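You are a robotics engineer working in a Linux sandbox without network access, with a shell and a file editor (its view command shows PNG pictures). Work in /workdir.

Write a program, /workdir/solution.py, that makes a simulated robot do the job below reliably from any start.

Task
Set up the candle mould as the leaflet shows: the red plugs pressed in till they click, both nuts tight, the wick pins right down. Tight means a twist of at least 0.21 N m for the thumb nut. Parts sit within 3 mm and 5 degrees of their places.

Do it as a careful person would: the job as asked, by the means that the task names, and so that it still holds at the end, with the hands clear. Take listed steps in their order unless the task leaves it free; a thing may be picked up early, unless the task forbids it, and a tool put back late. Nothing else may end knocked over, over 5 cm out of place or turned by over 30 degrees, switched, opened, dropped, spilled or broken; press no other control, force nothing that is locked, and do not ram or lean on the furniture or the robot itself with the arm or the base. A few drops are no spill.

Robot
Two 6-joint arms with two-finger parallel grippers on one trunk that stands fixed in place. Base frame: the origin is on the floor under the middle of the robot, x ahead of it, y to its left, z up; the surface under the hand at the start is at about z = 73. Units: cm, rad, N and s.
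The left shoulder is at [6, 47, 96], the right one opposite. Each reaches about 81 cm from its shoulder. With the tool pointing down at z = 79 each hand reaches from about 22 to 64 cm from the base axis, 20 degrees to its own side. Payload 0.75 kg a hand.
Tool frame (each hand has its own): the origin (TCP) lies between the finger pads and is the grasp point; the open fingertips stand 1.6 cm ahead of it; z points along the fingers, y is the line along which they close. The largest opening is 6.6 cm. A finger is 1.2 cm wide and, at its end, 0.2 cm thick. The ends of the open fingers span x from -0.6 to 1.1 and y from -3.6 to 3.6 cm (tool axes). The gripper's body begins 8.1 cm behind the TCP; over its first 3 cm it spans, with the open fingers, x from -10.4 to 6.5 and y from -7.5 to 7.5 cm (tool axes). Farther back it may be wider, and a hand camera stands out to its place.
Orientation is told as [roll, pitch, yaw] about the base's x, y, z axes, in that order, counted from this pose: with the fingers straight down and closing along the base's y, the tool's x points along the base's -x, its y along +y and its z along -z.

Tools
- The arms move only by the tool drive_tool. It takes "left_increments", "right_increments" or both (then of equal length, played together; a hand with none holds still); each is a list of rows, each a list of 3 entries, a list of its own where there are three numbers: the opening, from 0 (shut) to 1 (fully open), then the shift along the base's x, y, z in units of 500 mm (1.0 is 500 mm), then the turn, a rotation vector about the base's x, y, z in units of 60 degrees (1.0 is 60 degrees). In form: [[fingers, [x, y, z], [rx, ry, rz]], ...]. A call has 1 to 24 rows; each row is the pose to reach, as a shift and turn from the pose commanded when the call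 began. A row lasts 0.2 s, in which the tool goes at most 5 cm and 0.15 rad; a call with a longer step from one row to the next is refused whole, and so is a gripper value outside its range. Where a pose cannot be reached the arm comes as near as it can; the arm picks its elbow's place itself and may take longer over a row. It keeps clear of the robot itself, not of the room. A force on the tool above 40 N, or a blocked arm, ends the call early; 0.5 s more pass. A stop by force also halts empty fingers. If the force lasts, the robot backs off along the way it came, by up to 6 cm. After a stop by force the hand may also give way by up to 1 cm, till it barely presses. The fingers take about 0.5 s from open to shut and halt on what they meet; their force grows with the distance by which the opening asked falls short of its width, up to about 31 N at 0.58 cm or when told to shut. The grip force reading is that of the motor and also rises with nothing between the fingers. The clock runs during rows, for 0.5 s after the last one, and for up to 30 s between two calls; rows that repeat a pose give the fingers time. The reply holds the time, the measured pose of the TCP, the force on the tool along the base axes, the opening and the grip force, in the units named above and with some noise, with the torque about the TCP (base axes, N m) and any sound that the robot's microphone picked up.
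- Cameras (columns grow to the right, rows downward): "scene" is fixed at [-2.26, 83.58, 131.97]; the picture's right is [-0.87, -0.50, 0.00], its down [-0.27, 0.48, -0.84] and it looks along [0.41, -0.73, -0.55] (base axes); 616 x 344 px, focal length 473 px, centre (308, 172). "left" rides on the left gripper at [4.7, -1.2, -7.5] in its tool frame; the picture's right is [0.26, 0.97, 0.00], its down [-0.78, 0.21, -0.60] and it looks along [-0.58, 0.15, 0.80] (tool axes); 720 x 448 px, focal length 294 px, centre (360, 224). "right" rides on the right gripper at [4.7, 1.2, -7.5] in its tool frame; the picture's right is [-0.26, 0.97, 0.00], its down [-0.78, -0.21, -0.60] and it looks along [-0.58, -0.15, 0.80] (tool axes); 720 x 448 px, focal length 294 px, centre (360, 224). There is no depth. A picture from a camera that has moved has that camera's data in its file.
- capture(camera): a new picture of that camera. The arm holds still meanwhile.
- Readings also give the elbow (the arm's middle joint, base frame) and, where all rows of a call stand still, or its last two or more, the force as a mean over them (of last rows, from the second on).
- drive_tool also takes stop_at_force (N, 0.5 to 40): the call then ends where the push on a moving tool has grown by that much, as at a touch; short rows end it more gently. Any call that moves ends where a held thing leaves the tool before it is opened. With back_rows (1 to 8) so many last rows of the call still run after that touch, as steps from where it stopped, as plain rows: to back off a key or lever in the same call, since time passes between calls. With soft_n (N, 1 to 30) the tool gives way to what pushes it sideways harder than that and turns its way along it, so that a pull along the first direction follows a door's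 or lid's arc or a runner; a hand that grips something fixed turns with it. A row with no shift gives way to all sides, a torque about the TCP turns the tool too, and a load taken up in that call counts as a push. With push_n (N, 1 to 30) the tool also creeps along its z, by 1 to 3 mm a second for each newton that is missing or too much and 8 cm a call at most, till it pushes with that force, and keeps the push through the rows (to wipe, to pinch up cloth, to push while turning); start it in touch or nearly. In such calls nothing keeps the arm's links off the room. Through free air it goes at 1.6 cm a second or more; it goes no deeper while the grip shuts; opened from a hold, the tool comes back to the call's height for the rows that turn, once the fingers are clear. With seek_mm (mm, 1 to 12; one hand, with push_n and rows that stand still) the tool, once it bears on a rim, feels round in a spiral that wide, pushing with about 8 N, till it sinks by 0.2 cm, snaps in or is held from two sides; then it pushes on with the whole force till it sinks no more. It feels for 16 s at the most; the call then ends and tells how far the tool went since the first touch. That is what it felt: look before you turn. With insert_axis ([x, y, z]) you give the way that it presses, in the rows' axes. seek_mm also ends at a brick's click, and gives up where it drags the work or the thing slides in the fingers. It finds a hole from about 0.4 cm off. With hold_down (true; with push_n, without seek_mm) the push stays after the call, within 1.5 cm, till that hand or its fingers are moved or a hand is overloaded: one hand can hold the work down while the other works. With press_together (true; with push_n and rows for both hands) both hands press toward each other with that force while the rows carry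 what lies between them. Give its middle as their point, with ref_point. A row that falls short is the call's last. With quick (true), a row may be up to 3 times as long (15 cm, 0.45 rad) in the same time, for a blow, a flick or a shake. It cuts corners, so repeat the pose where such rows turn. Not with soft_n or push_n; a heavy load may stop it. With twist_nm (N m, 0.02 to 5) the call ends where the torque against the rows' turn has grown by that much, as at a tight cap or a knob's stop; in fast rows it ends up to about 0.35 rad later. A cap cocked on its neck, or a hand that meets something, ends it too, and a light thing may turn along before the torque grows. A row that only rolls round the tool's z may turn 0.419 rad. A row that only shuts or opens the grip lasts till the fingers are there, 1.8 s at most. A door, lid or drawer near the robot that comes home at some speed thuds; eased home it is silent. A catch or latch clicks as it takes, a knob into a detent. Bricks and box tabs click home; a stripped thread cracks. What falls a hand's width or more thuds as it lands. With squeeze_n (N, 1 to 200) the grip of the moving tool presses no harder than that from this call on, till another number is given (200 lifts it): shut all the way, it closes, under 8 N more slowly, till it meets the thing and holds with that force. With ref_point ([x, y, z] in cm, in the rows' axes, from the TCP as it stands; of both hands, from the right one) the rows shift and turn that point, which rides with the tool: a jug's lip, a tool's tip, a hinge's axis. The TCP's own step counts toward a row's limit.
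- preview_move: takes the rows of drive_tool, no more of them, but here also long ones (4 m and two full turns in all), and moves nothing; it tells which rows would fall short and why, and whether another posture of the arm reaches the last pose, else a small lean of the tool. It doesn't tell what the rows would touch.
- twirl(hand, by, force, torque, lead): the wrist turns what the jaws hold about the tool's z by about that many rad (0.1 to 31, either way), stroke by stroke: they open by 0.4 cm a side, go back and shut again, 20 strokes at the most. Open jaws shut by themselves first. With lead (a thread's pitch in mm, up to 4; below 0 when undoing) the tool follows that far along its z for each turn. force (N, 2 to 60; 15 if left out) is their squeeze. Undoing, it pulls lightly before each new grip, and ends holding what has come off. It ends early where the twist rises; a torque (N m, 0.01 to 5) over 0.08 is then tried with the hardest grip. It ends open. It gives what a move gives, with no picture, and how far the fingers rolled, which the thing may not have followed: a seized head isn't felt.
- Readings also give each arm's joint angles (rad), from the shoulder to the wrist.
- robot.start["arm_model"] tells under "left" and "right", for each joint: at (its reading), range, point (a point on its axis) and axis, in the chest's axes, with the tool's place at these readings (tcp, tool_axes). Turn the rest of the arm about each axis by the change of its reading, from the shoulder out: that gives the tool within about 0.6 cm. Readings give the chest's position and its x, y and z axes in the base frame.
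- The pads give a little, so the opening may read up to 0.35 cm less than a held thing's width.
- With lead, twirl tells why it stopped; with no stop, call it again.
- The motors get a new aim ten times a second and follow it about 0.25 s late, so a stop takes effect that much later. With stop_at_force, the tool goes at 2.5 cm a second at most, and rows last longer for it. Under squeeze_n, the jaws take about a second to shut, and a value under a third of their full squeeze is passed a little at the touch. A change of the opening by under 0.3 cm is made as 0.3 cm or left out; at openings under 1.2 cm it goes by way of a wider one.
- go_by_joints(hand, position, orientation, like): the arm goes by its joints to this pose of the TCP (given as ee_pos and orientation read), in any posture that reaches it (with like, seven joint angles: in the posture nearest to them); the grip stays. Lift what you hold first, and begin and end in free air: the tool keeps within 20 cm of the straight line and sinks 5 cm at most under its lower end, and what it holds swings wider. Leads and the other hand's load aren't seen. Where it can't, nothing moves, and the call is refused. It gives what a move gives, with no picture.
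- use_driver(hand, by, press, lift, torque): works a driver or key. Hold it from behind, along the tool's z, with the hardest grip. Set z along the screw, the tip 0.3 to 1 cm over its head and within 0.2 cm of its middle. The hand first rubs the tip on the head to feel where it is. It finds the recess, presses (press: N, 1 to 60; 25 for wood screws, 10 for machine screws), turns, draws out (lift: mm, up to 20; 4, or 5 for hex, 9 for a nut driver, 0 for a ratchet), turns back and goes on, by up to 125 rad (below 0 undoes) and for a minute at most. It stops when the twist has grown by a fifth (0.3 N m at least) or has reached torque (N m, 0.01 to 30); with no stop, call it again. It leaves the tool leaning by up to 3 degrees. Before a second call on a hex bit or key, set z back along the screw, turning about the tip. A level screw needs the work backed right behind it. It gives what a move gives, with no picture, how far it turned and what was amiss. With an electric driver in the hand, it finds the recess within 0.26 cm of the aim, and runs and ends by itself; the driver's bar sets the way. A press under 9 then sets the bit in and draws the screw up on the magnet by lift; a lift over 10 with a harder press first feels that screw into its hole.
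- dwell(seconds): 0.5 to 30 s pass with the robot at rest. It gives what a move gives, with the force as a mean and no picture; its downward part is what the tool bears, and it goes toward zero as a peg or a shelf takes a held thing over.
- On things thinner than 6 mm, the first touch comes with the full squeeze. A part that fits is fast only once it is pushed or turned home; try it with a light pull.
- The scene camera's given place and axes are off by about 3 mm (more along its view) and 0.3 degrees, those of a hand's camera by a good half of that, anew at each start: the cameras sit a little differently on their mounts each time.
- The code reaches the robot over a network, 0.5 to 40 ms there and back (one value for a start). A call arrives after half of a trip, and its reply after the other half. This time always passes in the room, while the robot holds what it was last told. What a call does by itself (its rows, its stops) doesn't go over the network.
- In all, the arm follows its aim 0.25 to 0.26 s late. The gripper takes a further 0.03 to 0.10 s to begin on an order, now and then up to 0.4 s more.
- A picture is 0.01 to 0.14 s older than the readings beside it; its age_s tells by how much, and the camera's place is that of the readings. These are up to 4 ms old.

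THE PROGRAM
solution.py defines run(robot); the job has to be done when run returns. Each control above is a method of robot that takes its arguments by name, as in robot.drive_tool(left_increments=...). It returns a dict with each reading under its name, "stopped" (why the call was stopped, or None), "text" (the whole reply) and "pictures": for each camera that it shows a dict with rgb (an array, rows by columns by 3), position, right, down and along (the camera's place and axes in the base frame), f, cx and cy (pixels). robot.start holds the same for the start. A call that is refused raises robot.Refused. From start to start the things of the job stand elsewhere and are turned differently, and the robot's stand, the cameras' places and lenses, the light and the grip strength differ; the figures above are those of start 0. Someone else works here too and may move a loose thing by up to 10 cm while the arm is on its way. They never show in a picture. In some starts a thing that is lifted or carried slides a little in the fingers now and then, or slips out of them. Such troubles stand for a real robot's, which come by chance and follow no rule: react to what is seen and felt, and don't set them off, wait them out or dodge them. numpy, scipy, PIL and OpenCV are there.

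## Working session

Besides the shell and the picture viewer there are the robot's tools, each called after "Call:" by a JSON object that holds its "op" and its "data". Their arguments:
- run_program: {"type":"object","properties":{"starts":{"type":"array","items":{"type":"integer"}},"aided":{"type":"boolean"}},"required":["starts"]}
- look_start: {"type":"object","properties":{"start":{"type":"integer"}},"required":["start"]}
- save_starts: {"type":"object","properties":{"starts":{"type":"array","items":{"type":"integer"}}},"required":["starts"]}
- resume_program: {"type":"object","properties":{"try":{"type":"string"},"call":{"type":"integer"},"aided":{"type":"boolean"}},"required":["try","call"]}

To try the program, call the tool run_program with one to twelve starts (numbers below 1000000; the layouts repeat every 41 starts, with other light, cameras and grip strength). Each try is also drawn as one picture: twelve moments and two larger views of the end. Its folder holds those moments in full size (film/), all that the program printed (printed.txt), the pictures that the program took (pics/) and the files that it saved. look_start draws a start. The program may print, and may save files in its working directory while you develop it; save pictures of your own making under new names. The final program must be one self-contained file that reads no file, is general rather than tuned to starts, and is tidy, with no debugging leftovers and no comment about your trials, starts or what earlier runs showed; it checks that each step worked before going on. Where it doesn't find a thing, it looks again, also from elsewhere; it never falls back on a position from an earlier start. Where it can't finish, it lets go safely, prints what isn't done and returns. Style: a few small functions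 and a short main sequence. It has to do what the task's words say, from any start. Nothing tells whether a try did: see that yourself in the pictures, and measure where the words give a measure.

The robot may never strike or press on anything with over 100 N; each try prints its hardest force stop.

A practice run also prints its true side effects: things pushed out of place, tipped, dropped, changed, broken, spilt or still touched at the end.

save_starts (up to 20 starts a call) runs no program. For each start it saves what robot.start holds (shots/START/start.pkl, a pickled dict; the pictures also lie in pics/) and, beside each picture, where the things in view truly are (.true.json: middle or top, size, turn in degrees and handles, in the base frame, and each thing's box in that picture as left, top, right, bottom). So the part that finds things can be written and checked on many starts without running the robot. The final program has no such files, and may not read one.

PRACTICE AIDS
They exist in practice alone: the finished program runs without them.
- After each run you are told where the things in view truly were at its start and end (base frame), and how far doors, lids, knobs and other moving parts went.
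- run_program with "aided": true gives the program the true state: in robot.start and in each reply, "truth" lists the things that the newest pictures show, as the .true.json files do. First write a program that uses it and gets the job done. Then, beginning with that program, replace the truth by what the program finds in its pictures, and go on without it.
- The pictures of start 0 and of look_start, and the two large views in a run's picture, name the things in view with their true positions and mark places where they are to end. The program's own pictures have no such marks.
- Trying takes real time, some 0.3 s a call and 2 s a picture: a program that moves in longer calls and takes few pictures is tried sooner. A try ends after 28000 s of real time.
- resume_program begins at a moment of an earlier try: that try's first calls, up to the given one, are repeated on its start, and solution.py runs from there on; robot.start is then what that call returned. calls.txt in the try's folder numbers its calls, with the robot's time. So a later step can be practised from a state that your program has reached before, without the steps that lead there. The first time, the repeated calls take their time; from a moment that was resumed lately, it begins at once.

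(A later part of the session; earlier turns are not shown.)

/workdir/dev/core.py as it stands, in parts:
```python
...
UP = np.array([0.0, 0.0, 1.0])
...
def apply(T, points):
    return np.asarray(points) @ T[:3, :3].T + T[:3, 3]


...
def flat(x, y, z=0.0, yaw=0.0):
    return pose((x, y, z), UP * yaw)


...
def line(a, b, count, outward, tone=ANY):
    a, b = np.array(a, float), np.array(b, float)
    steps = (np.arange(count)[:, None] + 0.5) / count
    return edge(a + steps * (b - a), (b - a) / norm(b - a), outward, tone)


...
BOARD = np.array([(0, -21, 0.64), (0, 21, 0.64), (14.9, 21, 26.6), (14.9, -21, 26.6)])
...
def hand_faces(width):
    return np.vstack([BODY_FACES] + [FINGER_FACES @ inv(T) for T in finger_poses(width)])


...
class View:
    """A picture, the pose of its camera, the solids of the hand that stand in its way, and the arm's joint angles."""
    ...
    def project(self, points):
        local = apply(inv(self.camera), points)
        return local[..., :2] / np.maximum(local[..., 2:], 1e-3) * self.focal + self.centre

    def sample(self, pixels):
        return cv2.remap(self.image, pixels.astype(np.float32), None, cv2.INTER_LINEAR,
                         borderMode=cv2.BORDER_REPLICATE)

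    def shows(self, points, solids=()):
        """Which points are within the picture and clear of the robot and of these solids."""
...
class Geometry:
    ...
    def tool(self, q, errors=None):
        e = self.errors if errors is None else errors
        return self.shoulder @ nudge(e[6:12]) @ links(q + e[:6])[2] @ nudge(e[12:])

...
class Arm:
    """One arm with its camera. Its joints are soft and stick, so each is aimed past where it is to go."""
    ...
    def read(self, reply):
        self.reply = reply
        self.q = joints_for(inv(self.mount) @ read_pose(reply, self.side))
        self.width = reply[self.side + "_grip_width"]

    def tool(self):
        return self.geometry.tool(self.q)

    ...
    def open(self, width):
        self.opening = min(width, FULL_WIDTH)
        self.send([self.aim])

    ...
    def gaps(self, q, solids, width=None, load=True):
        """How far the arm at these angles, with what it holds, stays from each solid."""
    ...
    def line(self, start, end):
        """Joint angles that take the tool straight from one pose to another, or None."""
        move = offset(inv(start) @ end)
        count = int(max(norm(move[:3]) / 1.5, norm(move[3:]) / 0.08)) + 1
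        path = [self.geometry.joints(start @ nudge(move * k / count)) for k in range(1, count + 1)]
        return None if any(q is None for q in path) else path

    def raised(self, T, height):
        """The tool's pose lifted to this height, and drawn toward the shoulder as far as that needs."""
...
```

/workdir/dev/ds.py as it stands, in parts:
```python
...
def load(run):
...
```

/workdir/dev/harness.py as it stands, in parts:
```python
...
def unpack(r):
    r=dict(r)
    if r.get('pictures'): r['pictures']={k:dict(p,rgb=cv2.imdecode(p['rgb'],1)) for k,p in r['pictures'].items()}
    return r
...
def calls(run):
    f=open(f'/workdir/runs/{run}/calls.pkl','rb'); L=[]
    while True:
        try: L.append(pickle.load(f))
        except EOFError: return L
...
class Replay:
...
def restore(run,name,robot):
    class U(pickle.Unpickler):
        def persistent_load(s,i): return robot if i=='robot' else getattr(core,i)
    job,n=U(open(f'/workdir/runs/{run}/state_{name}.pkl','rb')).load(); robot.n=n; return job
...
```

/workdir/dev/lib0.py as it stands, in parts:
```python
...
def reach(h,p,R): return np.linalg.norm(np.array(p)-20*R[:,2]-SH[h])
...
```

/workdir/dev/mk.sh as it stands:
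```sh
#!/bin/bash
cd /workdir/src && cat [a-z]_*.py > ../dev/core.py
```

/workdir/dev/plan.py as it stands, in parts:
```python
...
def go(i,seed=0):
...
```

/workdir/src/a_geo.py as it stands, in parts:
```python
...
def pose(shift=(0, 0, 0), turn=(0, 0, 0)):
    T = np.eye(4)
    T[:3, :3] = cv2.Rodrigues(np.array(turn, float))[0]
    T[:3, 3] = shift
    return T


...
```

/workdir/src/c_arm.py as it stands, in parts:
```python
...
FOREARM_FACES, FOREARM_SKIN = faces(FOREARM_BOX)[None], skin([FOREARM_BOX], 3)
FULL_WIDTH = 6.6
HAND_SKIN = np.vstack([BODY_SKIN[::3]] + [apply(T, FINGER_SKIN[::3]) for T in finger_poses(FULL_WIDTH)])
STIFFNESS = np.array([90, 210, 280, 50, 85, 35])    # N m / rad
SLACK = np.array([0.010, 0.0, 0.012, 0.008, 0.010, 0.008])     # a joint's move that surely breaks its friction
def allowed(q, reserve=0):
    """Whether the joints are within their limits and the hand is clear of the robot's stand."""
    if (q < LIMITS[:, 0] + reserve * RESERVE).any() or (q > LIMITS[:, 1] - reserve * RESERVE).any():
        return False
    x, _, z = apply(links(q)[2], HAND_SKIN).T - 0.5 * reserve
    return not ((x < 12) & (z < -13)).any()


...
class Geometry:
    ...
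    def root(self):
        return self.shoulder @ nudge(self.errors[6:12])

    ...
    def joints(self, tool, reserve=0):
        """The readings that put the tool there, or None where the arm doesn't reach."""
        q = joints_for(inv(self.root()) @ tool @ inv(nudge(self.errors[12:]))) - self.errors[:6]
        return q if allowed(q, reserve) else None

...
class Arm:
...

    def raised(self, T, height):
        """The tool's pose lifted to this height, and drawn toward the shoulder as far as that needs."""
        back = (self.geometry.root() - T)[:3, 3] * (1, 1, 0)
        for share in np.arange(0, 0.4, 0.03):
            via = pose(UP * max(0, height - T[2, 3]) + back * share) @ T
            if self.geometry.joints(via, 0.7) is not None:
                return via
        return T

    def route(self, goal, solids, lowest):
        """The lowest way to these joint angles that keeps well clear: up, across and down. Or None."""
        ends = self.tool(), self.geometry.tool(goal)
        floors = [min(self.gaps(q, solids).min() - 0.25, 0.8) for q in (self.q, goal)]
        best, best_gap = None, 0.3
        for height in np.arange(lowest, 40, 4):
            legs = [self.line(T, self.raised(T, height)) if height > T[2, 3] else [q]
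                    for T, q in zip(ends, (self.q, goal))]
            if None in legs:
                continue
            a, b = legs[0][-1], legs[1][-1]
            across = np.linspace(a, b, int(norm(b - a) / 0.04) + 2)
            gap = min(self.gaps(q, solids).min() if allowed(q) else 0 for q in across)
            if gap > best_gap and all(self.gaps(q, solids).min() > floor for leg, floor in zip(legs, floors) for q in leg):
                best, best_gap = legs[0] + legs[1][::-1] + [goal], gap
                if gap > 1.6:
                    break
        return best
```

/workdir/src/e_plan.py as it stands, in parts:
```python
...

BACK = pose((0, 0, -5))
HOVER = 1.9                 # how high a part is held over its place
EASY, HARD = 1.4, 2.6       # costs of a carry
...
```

View /workdir/start0/pics/000_scene.png

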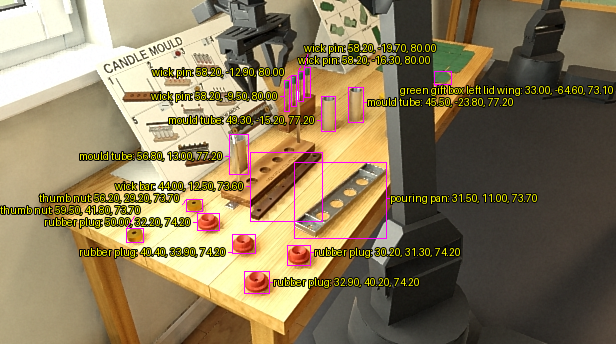

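```bash
cd /workdir; ls -t v | head -50; cat dev/leaf.py; tail -30 runs/023_start12/calls.txt | cut -c1-200
```

```text
b.png
lay.png
a013.png
a018.png
a016.png
a009.png
a007.png
a004.png
a002.png
scene18.png
scene9.png
scene0.png
from core import *
import pickle,json
out={}
for i in range(41):
    s=pickle.load(open(f'../shots/{i}/start.pkl','rb')); p=s['pictures']['scene']
    t=[x for c in ('scene','left','right') for x in json.load(open(f'../shots/{i}/pics/000_{c}.true.json'))['things']]
    pins=[x['centre'] for x in t if x['name']=='wick pin']; bx=pins[0][0]-8; by=round((max(q[1] for q in pins)+19.4)/5)*5
    v=View(p,pose((-bx,-by,-73))@camera_pose(p),TABLE[:0])
    wide = spread([1.5, 2.5, 0.1], [0.2 * DEG, 0.5 * DEG, 2 * DEG])
    f=max((fit([v],LEAFLET,flat(x,y),wide) for x in (12,16) for y in range(-20,21,4)),key=lambda f:f.match)
    out[i]=offset(f.pose)[[0,1,5]].tolist(); print(i,np.round(out[i],2),round(f.match,2),[x['centre'] for x in t if 'leaf' in x['name']][:1],(bx,by))
json.dump(out,open('leaf.json','w'))
741 1587.4 s drive_tool
742 1591.0 s drive_tool
743 1592.3 s drive_tool
744 1593.4 s drive_tool
745 1595.6 s drive_tool
746 1595.6 s capture
747 1600.3 s drive_tool
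748 1602.5 s drive_tool
749 1602.5 s capture
750 1604.5 s drive_tool
751 1606.5 s drive_tool
752 1607.4 s drive_tool
753 1609.1 s drive_tool
754 1612.4 s drive_tool
755 1617.0 s drive_tool
756 1617.0 s capture
757 1617.1 s capture
758 1618.3 s drive_tool
759 1620.4 s drive_tool
760 1623.0 s drive_tool
761 1625.5 s drive_tool
762 1628.1 s drive_tool
763 1630.6 s drive_tool
764 1633.2 s drive_tool
765 1635.1 s drive_tool
766 1638.9 s drive_tool
767 1640.2 s drive_tool
768 1641.4 s drive_tool
769 1643.3 s drive_tool
770 1643.3 s capture
```

```bash
cd /workdir/dev; cat > lf.py <<'E'
from harness import *
from core import *
L=calls('018_start12')
best=None
import json
lf=json.load(open('leaf.json'))['12']
j=restore('018_start12','explored',Replay('018_start12'))
outs=[]
for n,(name,k,r) in enumerate(L[:70]):
    if name!='capture': continue
    r=unpack(r); side=k['camera']; arm=j.arms[side=='right']; arm.read(r)
    v=View(r['pictures'][side],arm.tool()@arm.lens,hand_faces(6.6)@arm.lens)
    P=apply(flat(lf[0],lf[1],0,lf[2]),BOARD)
    u,w=np.meshgrid(np.linspace(0,1,1260),np.linspace(0,1,900))
    pts=P[2]+u[...,None]*(P[3]-P[2])+w[...,None]*(P[1]-P[2])
    vis=v.shows(pts[::30,::30].reshape(-1,3)).mean()
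    outs.append((vis,n,v.sample(v.project(pts))))
outs.sort(key=lambda o:-o[0]); print([(round(o[0],2),o[1]) for o in outs[:6]])
cv2.imwrite('../v/leaflet.png',(outs[0][2][...,::-1]*255).astype(np.uint8))
E
python3 lf.py
```

```text
Traceback (most recent call last):
  File "/workdir/dev/lf.py", line 11, in <module>
    r=unpack(r); side=k['camera']; arm=j.arms[side=='right']; arm.read(r)
                                                              ~~~~~~~~^^^
  File "/workdir/dev/core.py", line 556, in read
    self.q = joints_for(inv(self.mount) @ read_pose(reply, self.side))
                                          ~~~~~~~~~^^^^^^^^^^^^^^^^^^
  File "/workdir/dev/core.py", line 472, in read_pose
    roll, pitch, yaw = reply[side + "_orientation"]
                       ~~~~~^^^^^^^^^^^^^^^^^^^^^^^
KeyError: 'left_orientation'
```

View /workdir/v/leaflet.png

```text
The path /workdir/v/leaflet.png does not exist. Please provide a valid path.
```

```bash
cd /workdir/dev; sed -i "s/arm=j.arms\[side=='right'\]; arm.read(r)/arm=j.arms[side=='right']; arm.read([x[2] for x in L[:n] if x[0]!='capture'][-1])/" lf.py; python3 lf.py
```

```text
[(np.float64(0.91), 19), (np.float64(0.89), 17), (np.float64(0.88), 15), (np.float64(0.85), 7), (np.float64(0.84), 42), (np.float64(0.82), 32)]
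```

View /workdir/v/leaflet.png

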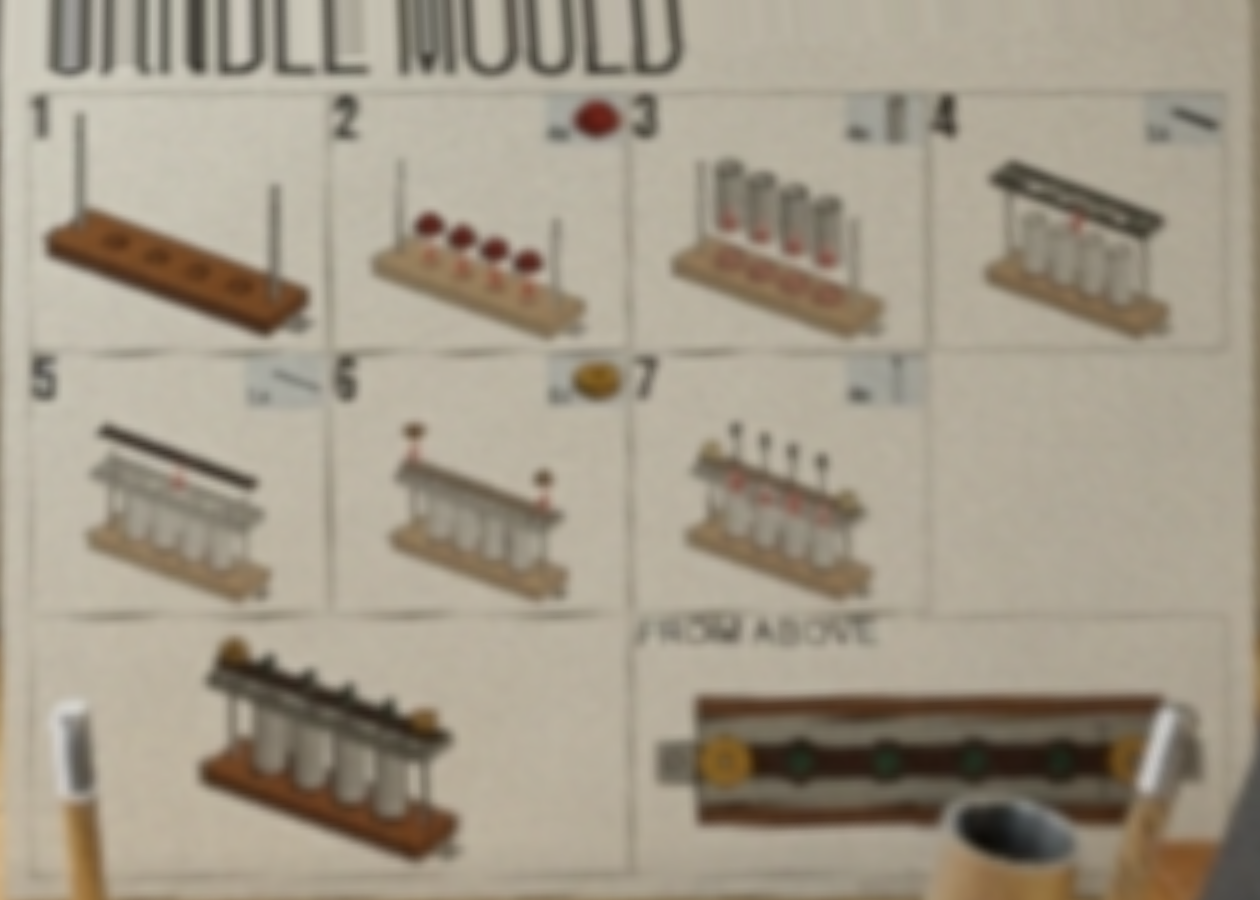

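```bash
cd /workdir/dev; export OMP_NUM_THREADS=1 OPENBLAS_NUM_THREADS=1; cat > nr.py <<'E'
import plan,sys
from core import *
import core
np.set_printoptions(precision=2,suppress=True,linewidth=200)
orig=Arm.route
def route(self,goal,solids,lowest):
    p=orig(self,goal,solids,lowest)
    if p is None:
        ends = self.tool(), self.geometry.tool(goal)
        floors = [min(self.gaps(q, solids).min() - 0.25, 0.8) for q in (self.q, goal)]
        print('NOROUTE',self.side,ends[0][:3,3],ends[1][:3,3],floors,self.q,goal)
        for height in np.arange(lowest, 40, 4):
            legs = [self.line(T, self.raised(T, height)) if height > T[2, 3] else [q] for T, q in zip(ends, (self.q, goal))]
            if None in legs: print(height,'legs',[l is None for l in legs]); continue
            a, b = legs[0][-1], legs[1][-1]
            across = np.linspace(a, b, int(norm(b - a) / 0.04) + 2)
            g=[self.gaps(q, solids) for q in across]; k=np.argmin([x.min() for x in g])
            print(height,self.geometry.tool(a)[:3,3],self.geometry.tool(b)[:3,3],'gap',round(g[k].min(),2),'solid',g[k].argmin(),k,len(g),'allowed',all(map(allowed,across)),'legs',[(round(min(self.gaps(q, solids).min() for q in leg),2)) for leg in legs])
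    return p
Arm.route=route
for i in eval(sys.argv[1]): plan.go(i)
E
(python3 nr.py "[28,35]" > /tmp/a.txt &  python3 nr.py "[34]" > /tmp/b.txt; wait); cat /tmp/a.txt /tmp/b.txt
```

```text
NOROUTE left [-19.82  18.81   5.23] [-0.4   7.27  7.23] [0.8, 0.8] [-0.77  0.33  2.44 -2.46  0.28  2.73] [-0.93  1.01  0.91  0.65  1.22 -1.69]
4 [-19.82  18.81   5.23] [-0.4   7.27  7.23] gap -1.64 solid 16 99 145 allowed True legs [np.float64(1.82), np.float64(1.69)]
8 [-22.02  21.34   8.  ] [-0.4   7.27  8.  ] gap -1.59 solid 16 85 141 allowed True legs [np.float64(1.16), np.float64(1.92)]
12 [-19.82  18.81   5.23] [-0.4   7.27 12.  ] gap -1.39 solid 16 96 144 allowed True legs [np.float64(1.82), np.float64(1.5)]
16 legs [True, False]
20 legs [True, False]
24 legs [True, False]
28 legs [True, False]
32 legs [True, False]
36 legs [True, False]
28 (50, 0) 22s tuR66->-15,7(3.1) plL42(1.0) plL28(0.8) plL20(1.1) !NOROUTEbring plL35(1.6) tuL10(0.4) tuR28(0.7) tuR20(0.4) tuR10(0.4) paL28s-2(0.5) baR42s-8->-15,0(4.5) baR35(0.6) nuL10->-15,0(0.4) nuR10(0.3) nuL10(0.1) piR50(1.3) piR42(1.2) piR35(0.8) piR28(0.6)
NOROUTE left [-12.48  14.16   4.03] [ -0.27 -11.43  19.23] [0.8, 0.8] [-0.89  0.39  2.39  2.5   0.29 -2.76] [-0.94  0.76  0.97  0.    0.79 -0.  ]
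4 [-12.48  14.16   4.03] [ -0.27 -11.43  19.23] gap -1.59 solid 16 28 102 allowed True legs [np.float64(1.9), np.float64(1.9)]
8 [-15.69  17.5    8.  ] [ -0.27 -11.43  19.23] gap -0.6 solid 14 49 99 allowed True legs [np.float64(1.47), np.float64(1.9)]
12 [-12.48  14.16   4.03] [ -0.27 -11.43  19.23] gap -1.59 solid 16 28 102 allowed True legs [np.float64(1.9), np.float64(1.9)]
16 legs [True, False]
20 legs [True, False]
24 legs [True, False]
28 legs [True, False]
32 legs [True, False]
36 legs [True, False]
35 (45, 5) 21s nuL0->-12,13(0.5) plL20(0.8) plL10(0.1) plL0(0.9) plL42(1.6) tuR42(1.0) tuL10(0.3) tuR20(0.5) tuR10(0.4) paL10(0.3) baL10(0.1) !NOROUTEbring nuL35(0.7) nuL0(0.0) piR58(1.5) piR42(1.1) piR35(0.8) piR20(0.6)
NOROUTE left [-6.19 11.78  4.12] [-10.2   26.39   4.12] [np.float64(0.37413787841796875), 0.8] [-0.57  0.5   2.2  -1.59  0.55  2.41] [-0.11  0.39  2.51 -1.39  0.71  2.76]
4 [-6.19 11.78  4.12] [-10.2   26.39   4.12] gap 0.18 solid 1 2 19 allowed True legs [np.float64(0.62), np.float64(1.9)]
8 [-6.19 11.78  8.  ] [-10.2   26.39   8.  ] gap 0.15 solid 8 0 19 allowed True legs [np.float64(0.06), np.float64(2.99)]
12 [-6.19 11.78 12.  ] [-10.2   26.39  12.  ] gap 0.95 solid 8 0 20 allowed True legs [np.float64(0.06), np.float64(3.01)]
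16 [-6.19 11.78 16.  ] [-10.2   26.39  16.  ] gap 1.25 solid 8 0 20 allowed True legs [np.float64(0.06), np.float64(3.18)]
20 [-6.19 11.78 20.  ] [-10.2   26.39  20.  ] gap 3.04 solid 14 14 21 allowed True legs [np.float64(0.06), np.float64(3.1)]
24 [-6.19 11.78 24.  ] [-10.2   26.39  24.  ] gap 3.07 solid 14 14 21 allowed True legs [np.float64(0.06), np.float64(3.02)]
28 [-6.19 11.78 28.  ] [-10.2   26.39  28.  ] gap 3.08 solid 14 14 21 allowed True legs [np.float64(0.06), np.float64(3.19)]
32 [-6.19 11.78 32.  ] [-10.2   26.39  32.  ] gap 3.75 solid 2 8 21 allowed True legs [np.float64(0.06), np.float64(3.01)]
36 [-6.19 11.78 36.  ] [-10.2   26.39  36.  ] gap 5.48 solid 2 10 21 allowed True legs [np.float64(0.06), np.float64(3.11)]
34 (40, 5) 28s plL20(0.6) plL20(1.0) plL0(0.1) plL-30(1.4) tuR35(0.9) tuR28(0.8) tuR10(0.5) tuR0(0.4) paL10s-11->-12,-4(3.0) paL0(0.0) !NOROUTEbring baL40s-12T->-10,13(6.5) baL28(0.4) nuL28(0.8) nuL0(0.1) piR42(1.2) piR35(0.8) piR28(0.7) piR20(0.3)
```

```bash
cd /workdir; cp -r src dev/src_v2; python3 - <<'E'
p='src/c_arm.py'; s=open(p).read()
i=s.index("    def raised(self, T, height):")
s=s[:i]+'''    def raised(self, T, height):
        """The tool's pose lifted to this height, and drawn toward the shoulder as far as that needs."""
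        back = (self.geometry.root() - T)[:3, 3] * (1, 1, 0)
        vias = (pose(UP * max(0, height - T[2, 3]) + back * share) @ T for share in np.arange(0, 0.4, 0.03))
        return next((via for via in vias if self.geometry.joints(via, 0.7) is not None), T)

    def climb(self, q, height, solids):
        """A clear way from these joint angles up to a height, or None. The shoulder lifts what a line can't reach."""
        T, floor = self.geometry.tool(q), min(self.gaps(q, solids).min() - 0.25, 0.8)
        if height <= T[2, 3]:
            return [q]
        for first in (T, T @ BACK):
            path = self.line(T, first)
            if path:
                path += self.line(first, self.raised(first, height)) or []
                while self.geometry.tool(path[-1])[2, 3] < height - 1 and allowed(path[-1]):
                    path.append(path[-1] - (0, 0.04, 0, 0, 0, 0))
                if all(self.gaps(each, solids).min() > floor for each in path):
                    return path
        return None

    def route(self, goal, solids, lowest):
        """The lowest way to these joint angles that keeps well clear: up, across and down. Or None."""
        best, best_gap = None, 0.3
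        for height in np.arange(lowest, 40, 4):
            up, down = self.climb(self.q, height, solids), self.climb(goal, height, solids)
            if up and down:
                level = np.linspace(up[-1], down[-1], int(norm(down[-1] - up[-1]) / 0.04) + 2)
                gap = min(self.gaps(q, solids).min() if allowed(q) else 0 for q in level)
                if gap > best_gap:
                    best, best_gap = up + down[::-1] + [goal], gap
                if gap > 1.6:
                    break
        return best
'''
s=s.replace("FULL_WIDTH = 6.6\n","FULL_WIDTH = 6.6\nBACK = pose((0, 0, -5))\n")
open(p,'w').write(s)
p='src/e_plan.py'; s=open(p).read()
s=s.replace("BACK = pose((0, 0, -5))\n","")
open(p,'w').write(s)
E
bash dev/mk.sh; cd dev; export OMP_NUM_THREADS=1 OPENBLAS_NUM_THREADS=1; (python3 plan.py "range(0,41,2)" > /tmp/a.txt 2>&1 &  python3 plan.py "range(1,41,2)" > /tmp/b.txt 2>&1; wait); cat /tmp/a.txt /tmp/b.txt | grep -v made | sort -n
```

```text
0 (50, 10) 21s baL10s-2->-10,0(1.8) plL20(0.6) plL10(0.2) plL0(0.5) plL28(1.4) tuL20(0.7) tuR50(1.4) tuR50(1.6) tuR35(1.4) paL10(0.1) baL42s-11(4.2) nuL35(0.8) nuL0(0.0) piR42(2.4) piL35(0.8) piR66(1.9) piR50(1.4) piR66(1.9)
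1 (50, -10) 20s tuR28->-10,8(0.5) plR42(1.2) plR20(0.7) plL10->-12,14(0.1) plR10(0.8) plL10->-12,14(0.0) plR35(1.2) tuR20(0.1) tuR10(0.1) tuR0(0.3) tuR0(0.4) paR20(0.1) baR42s-2(0.6) nuL20->-14,10(0.6) nuR10(0.1) nuL28(0.3) piR28(0.8) piR28(0.6) piR20(0.6) piR10(0.4)
2 (45, -5) 19s plL42(1.0) plR10(0.0) plL42(1.4) plL35(1.6) tuR20(0.5) tuR10(0.7) tuR10(0.1) tuR0(0.4) paR10(0.1) baR42s-5(1.4) nuL10->-11,4(0.5) nuR20(0.3) nuL10(0.2) piR35(0.8) piR20(0.7) piR20(0.6) piR10(0.3)
3 (40, -5) 30s nuL0T->-13,19(1.8) plL35(0.9) plL20(0.7) plL35(1.8) plL28(2.2) tuR10(1.3) tuR10(0.4) tuR0(0.1) tuR0(0.2) paL0s-11->-13,-4(3.0) paR0(0.8) baR42s-8->-11,1(3.8) baR0(0.4) nuL42(1.4) nuL0(0.1) piR28(0.7) piR20(0.6) piR10(0.5) piR0(0.1)
4 (50, 5) 24s tuL35->-13,-15(0.4) tuL66->-19,-17(3.1) baL10->-13,2(0.1) plL28(0.7) plL20(0.7) plL10(0.4) plL28(1.5) tuL42(1.1) tuL20(1.0) tuL28(0.6) tuR20(1.0) paL28(0.4) baL28(0.3) nuL42(1.2) nuL20(0.5) piR66(1.9) piR50(1.3) piR42(1.2) piR35(1.1)
5 (50, 0) 35s tuR66->-13,-17(3.5) tuR10->-17,-21(0.1) nuL40T->-13,24(2.7) plL42(1.1) plL28(0.8) plL35(1.2) plL42(1.5) tuR42(1.0) tuR28(0.7) tuR20(0.5) tuR10(0.5) paL35(0.6) baL42s-11->-11,4(4.1) baR35(0.6) nuL10->-15,0(0.4) nuR10(0.1) nuL10(0.0) piR50(1.3) piR42(1.2) piR35(0.8) piR28(0.6)
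6 (45, -10) 18s plR35(1.0) plR35(1.3) plR10(0.4) plL42(1.7) tuR10(0.4) tuR10(0.3) tuR0(0.2) tuR0(0.4) paL0s-11->-20,-8(3.0) paR0s-11(3.0) baR0(0.0) nuL20->-10,9(0.4) nuR10(0.2) nuL10(0.4) piR28(0.6) piR20(0.6) piR10(0.5) piR0(0.2)
7 (50, 5) 22s tuL35->-11,-20(0.7) plL28(0.8) plL20(0.5) plL10(0.4) plL42(1.5) tuL35(1.0) tuR42(1.0) tuR28(1.0) tuR66->-15,5(2.2) tuR28(0.6) paL28(0.2) baR42s-8(2.5) nuL42(0.9) nuL0(0.0) piR66(1.9) piR50(1.3) piR42(1.2) piR35(1.1)
8 (45, 0) 26s nuL10T->-11,14(1.6) tuR20->-17,14(0.5) plL28(0.7) plL20(0.7) plL10(0.4) plL42(1.8) tuR35(0.8) tuL10(0.2) tuR10(0.4) tuR0(0.4) paR20(1.6) baR35s-2(0.7) nuR28(0.3) nuL0(0.1) piR42(1.1) piR35(0.8) piR20(0.7) piR20(0.5)
9 (45, 10) 20s nuL0->-11,19(0.9) plL20(0.8) plL10(0.2) plL0(0.1) plL-30(1.5) tuL10(0.5) tuR42(1.0) tuL35(1.0) tuR20(0.8) paL10(0.0) baR42s-8->-11,-10(2.5) baL10(0.0) nuL35(0.8) nuL0(0.0) piR66(2.0) piR58(1.5) piR42(1.0) piR28(1.1)
10 (40, -5) 27s plL35(0.9) plL28(0.9) plL10(0.3) plL-30->-10,17(2.1) plR28(0.4) tuR10(0.4) tuR0(0.7) tuR0(0.1) tuR0(0.5) paR0s-11->-14,9(3.0) paL0s11(3.0) baR42s-11->-10,-16(4.5) baR0s-2(0.3) nuL42(1.4) nuL0(0.1) piR28(0.7) piR20(0.6) piR10(0.5) piR0(0.1)
11 (45, 0) 19s baL0->-10,7(0.0) plL28(0.6) plL20(0.9) plL10(0.3) plL42(1.5) tuR35(0.8) tuR20(0.7) tuR10(1.3) tuR0(0.4) paL20(0.2) baL42s-5(1.4) nuL42(1.1) nuL10(0.1) piR42(1.1) piR35(0.8) piR20(0.7) piR20(0.4)
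12 (55, -5) 21s tuR66->-10,-20(1.7) plL10->-10,15(0.0) plR35(0.9) plL10->-10,15(0.2) plR35(1.0) plL42(2.2) plL42(2.1) baR10->-10,3(0.0) tuR35(1.0) tuR28(0.6) tuR20(0.7) tuR20(0.9) paR35(0.7) baR42(2.2) nuR20(0.1) nuL35(0.5) piR50(1.3) piR42(1.0) piR35(0.7) piR35(1.1)
13 (45, 0) 16s plL28(0.8) plL20(0.4) plL10(0.7) plL35(1.8) tuR35(0.8) tuR20(0.6) tuR20(0.1) tuR0(0.4) paR20s-2(1.2) baL42s-5(1.6) nuL42(1.1) nuL0(0.0) piR42(1.1) piR35(0.8) piR20(0.7) piR20(0.4)
14 (50, -5) 17s nuR35->-19,3(1.2) plR42(1.4) plL42(1.2) plL35(1.3) plL42(1.5) tuR28(0.7) tuR20(0.5) tuR10(0.3) tuR10(2.2) paR28(0.2) baR28(0.2) nuR0(0.0) nuL20(0.3) piR42(1.1) piR35(0.7) piR28(0.6) piR20(0.5)
15 (40, 0) 19s nuL0->-13,17(0.9) plL28(0.7) plL10(0.3) plL42(1.9) plL-30(2.0) tuR28(0.4) tuR10(0.5) tuR0(0.2) tuR0(0.2) paL10s-11->-15,-14(3.0) paL0s-11(3.0) baL42s-5(1.8) nuL35(0.9) nuL10(0.2) piR35(0.8) piR28(0.7) piR20(0.6) piR10(0.1)
16 (50, -15) 16s plR28(0.7) plR0(0.2) plR28(0.5) plR42(1.4) tuR10(0.5) tuR10(0.3) tuR0(0.4) tuR0(0.5) paR10(0.0) baL42s-8->-14,15(2.5) baR0(0.0) nuL20->-14,15(0.3) nuR0(0.0) nuL35(0.6) piR28(0.6) piR20(0.6) piR20(0.5) piR0(0.3)
17 (50, -5) 18s baR10->-11,-10(0.0) plR42(1.3) plR28(0.8) plL42(1.1) plL42(1.5) tuR28(0.7) tuR20(1.3) tuR10(0.4) tuR10(0.5) paR28(0.5) baR35s-2(0.5) nuR42(1.8) nuL10(0.3) piR42(1.1) piR35(0.7) piR28(0.6) piR20(0.5)
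18 (55, 0) 21s tuR10->-19,-17(0.0) tuL20->-19,20(0.7) plR42(1.2) plL35(1.3) plL42(1.4) plL35(1.5) tuR50(1.2) tuR35(1.0) tuR66(1.8) tuR20(1.2) paL42s-5(1.6) baL42s-5(1.2) nuL10->-19,0(0.4) nuR20(0.3) nuL20(0.2) piR66(1.8) piR50(1.3) piR42(1.2) piR50(1.4)
19 (45, 10) 21s plL20(0.8) plL10(0.3) plL0(0.3) plL35(1.5) baL10s-2->-10,3(0.5) tuL0(0.7) tuR42(1.0) tuR28(0.9) tuR20(0.9) paL0(0.0) baL42s-8(2.7) nuL28(0.9) nuL10(0.1) piR66(2.0) piR58(1.5) piR42(1.0) piR28(1.1)
20 (40, 5) 17s plL20(0.8) plL0(0.1) plL10(1.7) plL-30(1.8) tuR35(0.9) tuR35(0.9) tuR10(0.4) tuR0(0.4) paL0(0.2) baL20s-5(1.9) nuL35(0.8) nuL0(0.1) piR42(1.2) piR35(0.8) piR28(0.7) piR20(0.3)
21 (45, 0) 17s plL28(0.8) plL20(0.7) plL10(0.4) plL42(1.5) tuL35(0.8) tuR20(0.5) tuR10(0.3) tuR0(0.4) paR28(0.4) baR35s-5(1.1) nuL42(1.1) nuL10(0.2) piR42(1.1) piR35(0.8) piR20(0.7) piR20(0.4)
22 (45, -10) 19s baR10s-2->-11,0(1.9) plR28(0.9) plR35(1.3) plR10(0.3) plR42(1.4) tuR10(0.5) tuR10(0.1) tuR0(0.2) tuR20(0.6) paR0(0.0) baR0(1.2) nuL10->-11,10(0.5) nuR10(0.1) nuL20(0.3) piR28(0.6) piR20(0.6) piR10(0.5) piR0(0.2)
23 (45, 0) 17s plL28(0.7) plL20(0.7) plL10(0.2) plL42(1.5) tuR35(0.8) tuR20(0.4) tuR10(0.5) tuR0(0.4) paL0s-11->-17,3(3.0) paR20(0.4) baR35s-2(1.1) nuL42(1.1) nuL20(0.3) piR42(1.1) piR35(0.8) piR20(0.7) piR20(0.4)
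24 (50, 5) 19s plL28(0.8) plL20(0.8) plL10(0.4) plL28(1.5) tuL42(1.3) tuR42(1.0) tuR28(1.1) tuR20(0.8) paL20s-2(0.3) baL20(0.6) nuL42(0.9) nuL10(0.0) piR66(1.9) piR50(1.3) piR42(1.2) piR35(1.1)
25 (45, 0) 20s plL28(0.8) plL20(0.7) plL10(0.4) plR35(1.3) tuR28(0.7) tuR20(0.6) tuR20(0.2) tuR0(0.4) paR20(0.3) baL42s-11->-11,0(4.4) baR20s-2(0.3) nuL42(1.0) nuL10(0.3) piR42(1.1) piR35(0.8) piR20(0.7) piR20(0.4)
26 (40, 5) 25s nuL0->-13,9(0.2) plL20(0.7) plL0(0.1) plL10(1.2) plL-30(1.5) tuR35(0.9) tuR28(0.8) tuR10(0.5) tuR20(0.6) paL0s-11->-15,-12(3.0) paL0s-11(3.0) baR42s-8->-11,-8(3.9) baL0(0.4) nuR28(0.6) nuL0(0.1) piR42(1.2) piR35(0.8) piR28(0.7) piR20(0.3)
27 (45, 0) 18s plL28(0.8) plL20(0.8) plL10(0.4) plL42(1.5) tuR35(0.8) tuR20(0.6) tuR10(0.3) tuR0(1.0) paR20(0.3) baL20(0.6) nuL42(1.1) nuL10(0.2) piR42(1.1) piR35(0.8) piR20(0.7) piR20(0.4)
28 (50, 0) 23s tuR66->-15,7(3.1) plL42(1.0) plL28(0.8) plL20(1.1) plL35(1.6) tuL10(0.4) tuR28(0.7) tuR20(0.4) tuR10(0.4) paL28s-2(0.5) baR42s-8->-15,0(4.5) baR35(0.6) nuL10->-15,0(0.4) nuR10(0.3) nuL10(0.1) piR50(1.3) piR42(1.2) piR35(0.8) piR28(0.6)
29 (40, 5) 21s baL0->-11,-4(0.0) plL20(0.8) plL10(0.2) plL42(1.9) plL-30(2.0) tuL10(0.4) tuR20(0.8) tuR10(0.4) tuR0(0.4) paL10s-11(3.0) baL0(0.0) nuL28(0.8) nuL0(0.0) piR42(1.2) piR35(0.8) piR28(0.7) piR20(0.3)
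30 (50, 5) 19s baL20->-10,-8(0.1) plL28(0.7) plL20(0.4) plL10(0.5) plL28(1.5) tuL10(1.2) tuR42(1.0) tuR28(1.1) tuR20(0.9) paL28(0.3) baR42s-2(1.2) nuL42(0.8) nuL20(0.1) piR66(1.9) piR50(1.3) piR42(1.2) piR35(1.1)
31 (55, -10) 17s plR42(1.3) plR28(0.7) plR42(2.3) plL0->-18,19(0.0) plR28(0.2) tuR28(0.5) tuR20(0.5) tuR20(0.3) tuR66->-18,19(2.7) tuR28(0.8) paR28(0.4) baL42s-2->-18,9(1.0) baR28(0.4) nuL20->-18,9(0.2) nuR10(0.0) nuL35(0.4) piR42(1.4) piR35(0.7) piR28(0.6) piR28(0.7)
32 (45, 0) 21s nuL28->-11,17(1.9) plL28(0.7) plL20(0.8) plL10(0.5) plL42(1.5) tuR35(0.8) tuR20(0.4) tuR10(0.4) tuR0(0.6) paL20s-2(0.4) baR42s-8->-13,-1(3.6) baL20s-2(0.3) nuL42(1.1) nuL10(0.2) piR42(1.1) piR35(0.8) piR20(0.7) piR20(0.4)
33 (50, -5) 24s tuR28->-11,-3(0.5) plR28(1.3) plL42(1.9) plL35(1.3) plL42(1.5) tuR28(0.7) tuR20(0.2) tuR10(0.3) tuR10(0.7) paR28(0.4) baR45s-12T->-19,-7(5.6) baR28(0.2) nuL20->-15,4(0.4) nuR0(0.0) nuL20(0.3) piR42(1.1) piR35(0.7) piR28(0.6) piR20(0.5)
34 (40, 5) 28s plL20(0.6) plL20(1.0) plL0(0.1) plL-30(1.4) tuR35(0.9) tuR28(0.8) tuR10(0.5) tuR0(0.4) paL10s-11->-12,-4(3.0) paL0(0.0) baL40s-12T->-10,13(6.5) baL28(0.4) nuL28(0.8) nuL0(0.1) piR42(1.2) piR35(0.8) piR28(0.7) piR20(0.3)
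35 (45, 5) 21s nuL0->-12,13(0.5) plL20(0.8) plL10(0.1) plL0(0.9) plL42(1.6) tuR42(1.0) tuL10(0.3) tuR20(0.5) tuR10(0.4) paL10(0.3) baL10(0.1) nuL35(0.7) nuL0(0.0) piR58(1.5) piR42(1.1) piR35(0.8) piR20(0.6)
36 (50, 5) 22s tuR20T->-12,-17(2.0) plL28(0.8) plL20(0.3) plL10(0.4) plL35(1.5) tuL35(0.8) tuR42(1.0) tuR28(1.2) tuR20(0.6) paL28(0.4) baL28(0.4) nuL42(0.9) nuL28(0.6) piR66(1.9) piR50(1.3) piR42(1.2) piR35(1.1)
37 (50, 5) 20s baL10->-11,-8(0.1) plL28(0.8) plL20(0.7) plL10(0.4) plL28(1.5) tuR50(1.3) tuR35(1.0) tuR28(1.2) tuR28(2.1) paL28(0.3) baL28(0.6) nuL42(0.9) nuL10(0.1) piR66(1.9) piR50(1.3) piR42(1.2) piR35(1.1)
38 (50, 5) 18s tuL58->-13,-24(1.9) plL28(0.7) plL20(0.7) plL10(0.2) plL28(1.4) tuR50(1.3) tuR35(1.0) tuR28(1.2) tuR20(0.8) paL35(0.4) baR42s-2(0.7) nuL42(0.9) nuL0(0.1) piR66(1.9) piR50(1.3) piR42(1.2) piR35(1.1)
39 (45, -5) 17s plL42(1.1) plL28(0.8) plL42(1.4) plL28(1.8) tuR20(0.5) tuR10(0.3) tuR10(0.1) tuR0(0.4) paR10(0.0) FAIL there is no way to bring a bar to its place
40 (50, 0) 15s plL42(1.1) plL28(0.7) plL35(1.2) plL20(1.5) tuR42(1.0) tuR28(0.7) tuR20(0.4) tuR10(0.5) paR28s-2(0.6) baR28s-8(2.1) nuL0->-15,0(0.3) nuR10(0.1) nuL10(0.3) piR50(1.3) piR42(1.2) piR35(0.8) piR28(0.6)
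```

```bash
cd /workdir/dev; cat draw.py; cat brute2.py; python3 draw.py "[39,34,33,0]" 2>&1 | tail -3
```

```text
from plan import *
def draw(j,b,i,S=5):
    im=np.full((72*S,100*S,3),255,np.uint8)
    def P(p): return np.stack([(50-p[:,1])*S,(36-p[:,0])*S],1).astype(np.int32)
    def poly(pts,c): cv2.polylines(im,[cv2.convexHull(P(pts))],True,c,1)
    for s in BASE.solids: poly(s,(0,0,0))
    poly(apply(flat(8,-24.5),BLOCK.solids[0]),(0,100,0)); poly(apply(flat(*LEAF[str(i)][:2],0,LEAF[str(i)][2]),BOARD),(150,150,150))
    cv2.line(im,(0,int((36+b[0]-18)*S)),(100*S,int((36+b[0]-18)*S)),(200,0,200))
    C={PLUGS:(0,0,255),TUBES:(120,120,120),PANS:(255,100,0),BARS:(0,60,120),NUTS:(0,180,220),PINS:(0,180,0)}
    for p in j.parts: poly(apply(p.pose,np.vstack(p.kind.shape.solids)),C[p.kind])
    cv2.putText(im,'%d %s'%(i,b),(5,20),0,.6,(0,0,0)); cv2.rectangle(im,(0,0),(im.shape[1]-1,im.shape[0]-1),(0,0,0)); return im
if __name__=='__main__':
    ims=[draw(*world(i),i) for i in eval(sys.argv[1])]
    while len(ims)%3: ims.append(ims[0]*0)
    cv2.imwrite('../v/lay.png',np.vstack([np.hstack(ims[k:k+3]) for k in range(0,len(ims),3)]))
from plan import *
def parts3(arm,q,solids,width):
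    tool=arm.geometry.tool(q); fore=arm.geometry.root()@links(q+arm.geometry.errors[:6])[0]
    f=np.vstack([apply(tool@T,FINGER_SKIN) for T in finger_poses(width)])
    return np.array([distances(f,solids).min(),distances(apply(tool,BODY_SKIN),solids).min(),distances(apply(fore,FOREARM_SKIN),solids).min()-2])
def brute(i,kind,near,grips,skip=(),tilts=range(-45,50,5)):
    j,b=world(i); part=min((p for p in j.parts if p.kind is kind),key=lambda p:norm(p.pose[:2,3]-near))
    solids=j.solids(part,*[p for p in j.parts if p.kind in skip]); print('layout',i,b,kind.name,part.pose[:2,3])
    for g in grips:
        res=[]
        for arm in j.arms:
            for tilt in tilts:
                h=Hold(arm,g,tilt*DEG); best=None
                for yaw in ([heading(part.pose)/DEG+k for k in (0,180)] if kind.long else range(-180,180,3)):
                    tool=flat(*part.pose[:3,3],yaw*DEG)@h.tool(); qs=[arm.geometry.joints(P,1) for P in (tool,pose(UP*2)@tool,tool@BACK)]
                    if any(q is None for q in qs): continue
                    G=parts3(arm,qs[0],solids,g.span)
                    if G.min()<0: continue
                    G=np.min([G]+[parts3(arm,q,solids,g.span) for q in qs[1:]],0); m=min(G[0],G[1]-.3,G[2])
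                    if best is None or m>best[0]: best=(round(float(m),2),arm.side[0],tilt,round(yaw),G[:2].round(1).tolist())
                if best and best[0]>0: res.append(best)
        print('  ',g.point,g.span,sorted(res,reverse=True)[:4],flush=True)
if __name__=='__main__':
    N=[Grip((0,0,.3),3.6),Grip((0,0,.7),3.6),Grip((0.35,0,.7),3.6),Grip((-0.35,0,.7),3.6),Grip((0,0,.95),3.6),Grip((0,0,1.5),0)]
    if sys.argv[1]=='a':
        brute(3,NUTS,(5,12),N,(TUBES,)); brute(8,NUTS,(5,6),N,(TUBES,))
    else:
        brute(5,NUTS,(6,3),N,(TUBES,))
        brute(34,BARS,(-5,0),[Grip((0,y,z),2.6,np.pi/2) for y in (-12.5,-11,11,12.5) for z in (.25,.6)])
   (made up tube )
```

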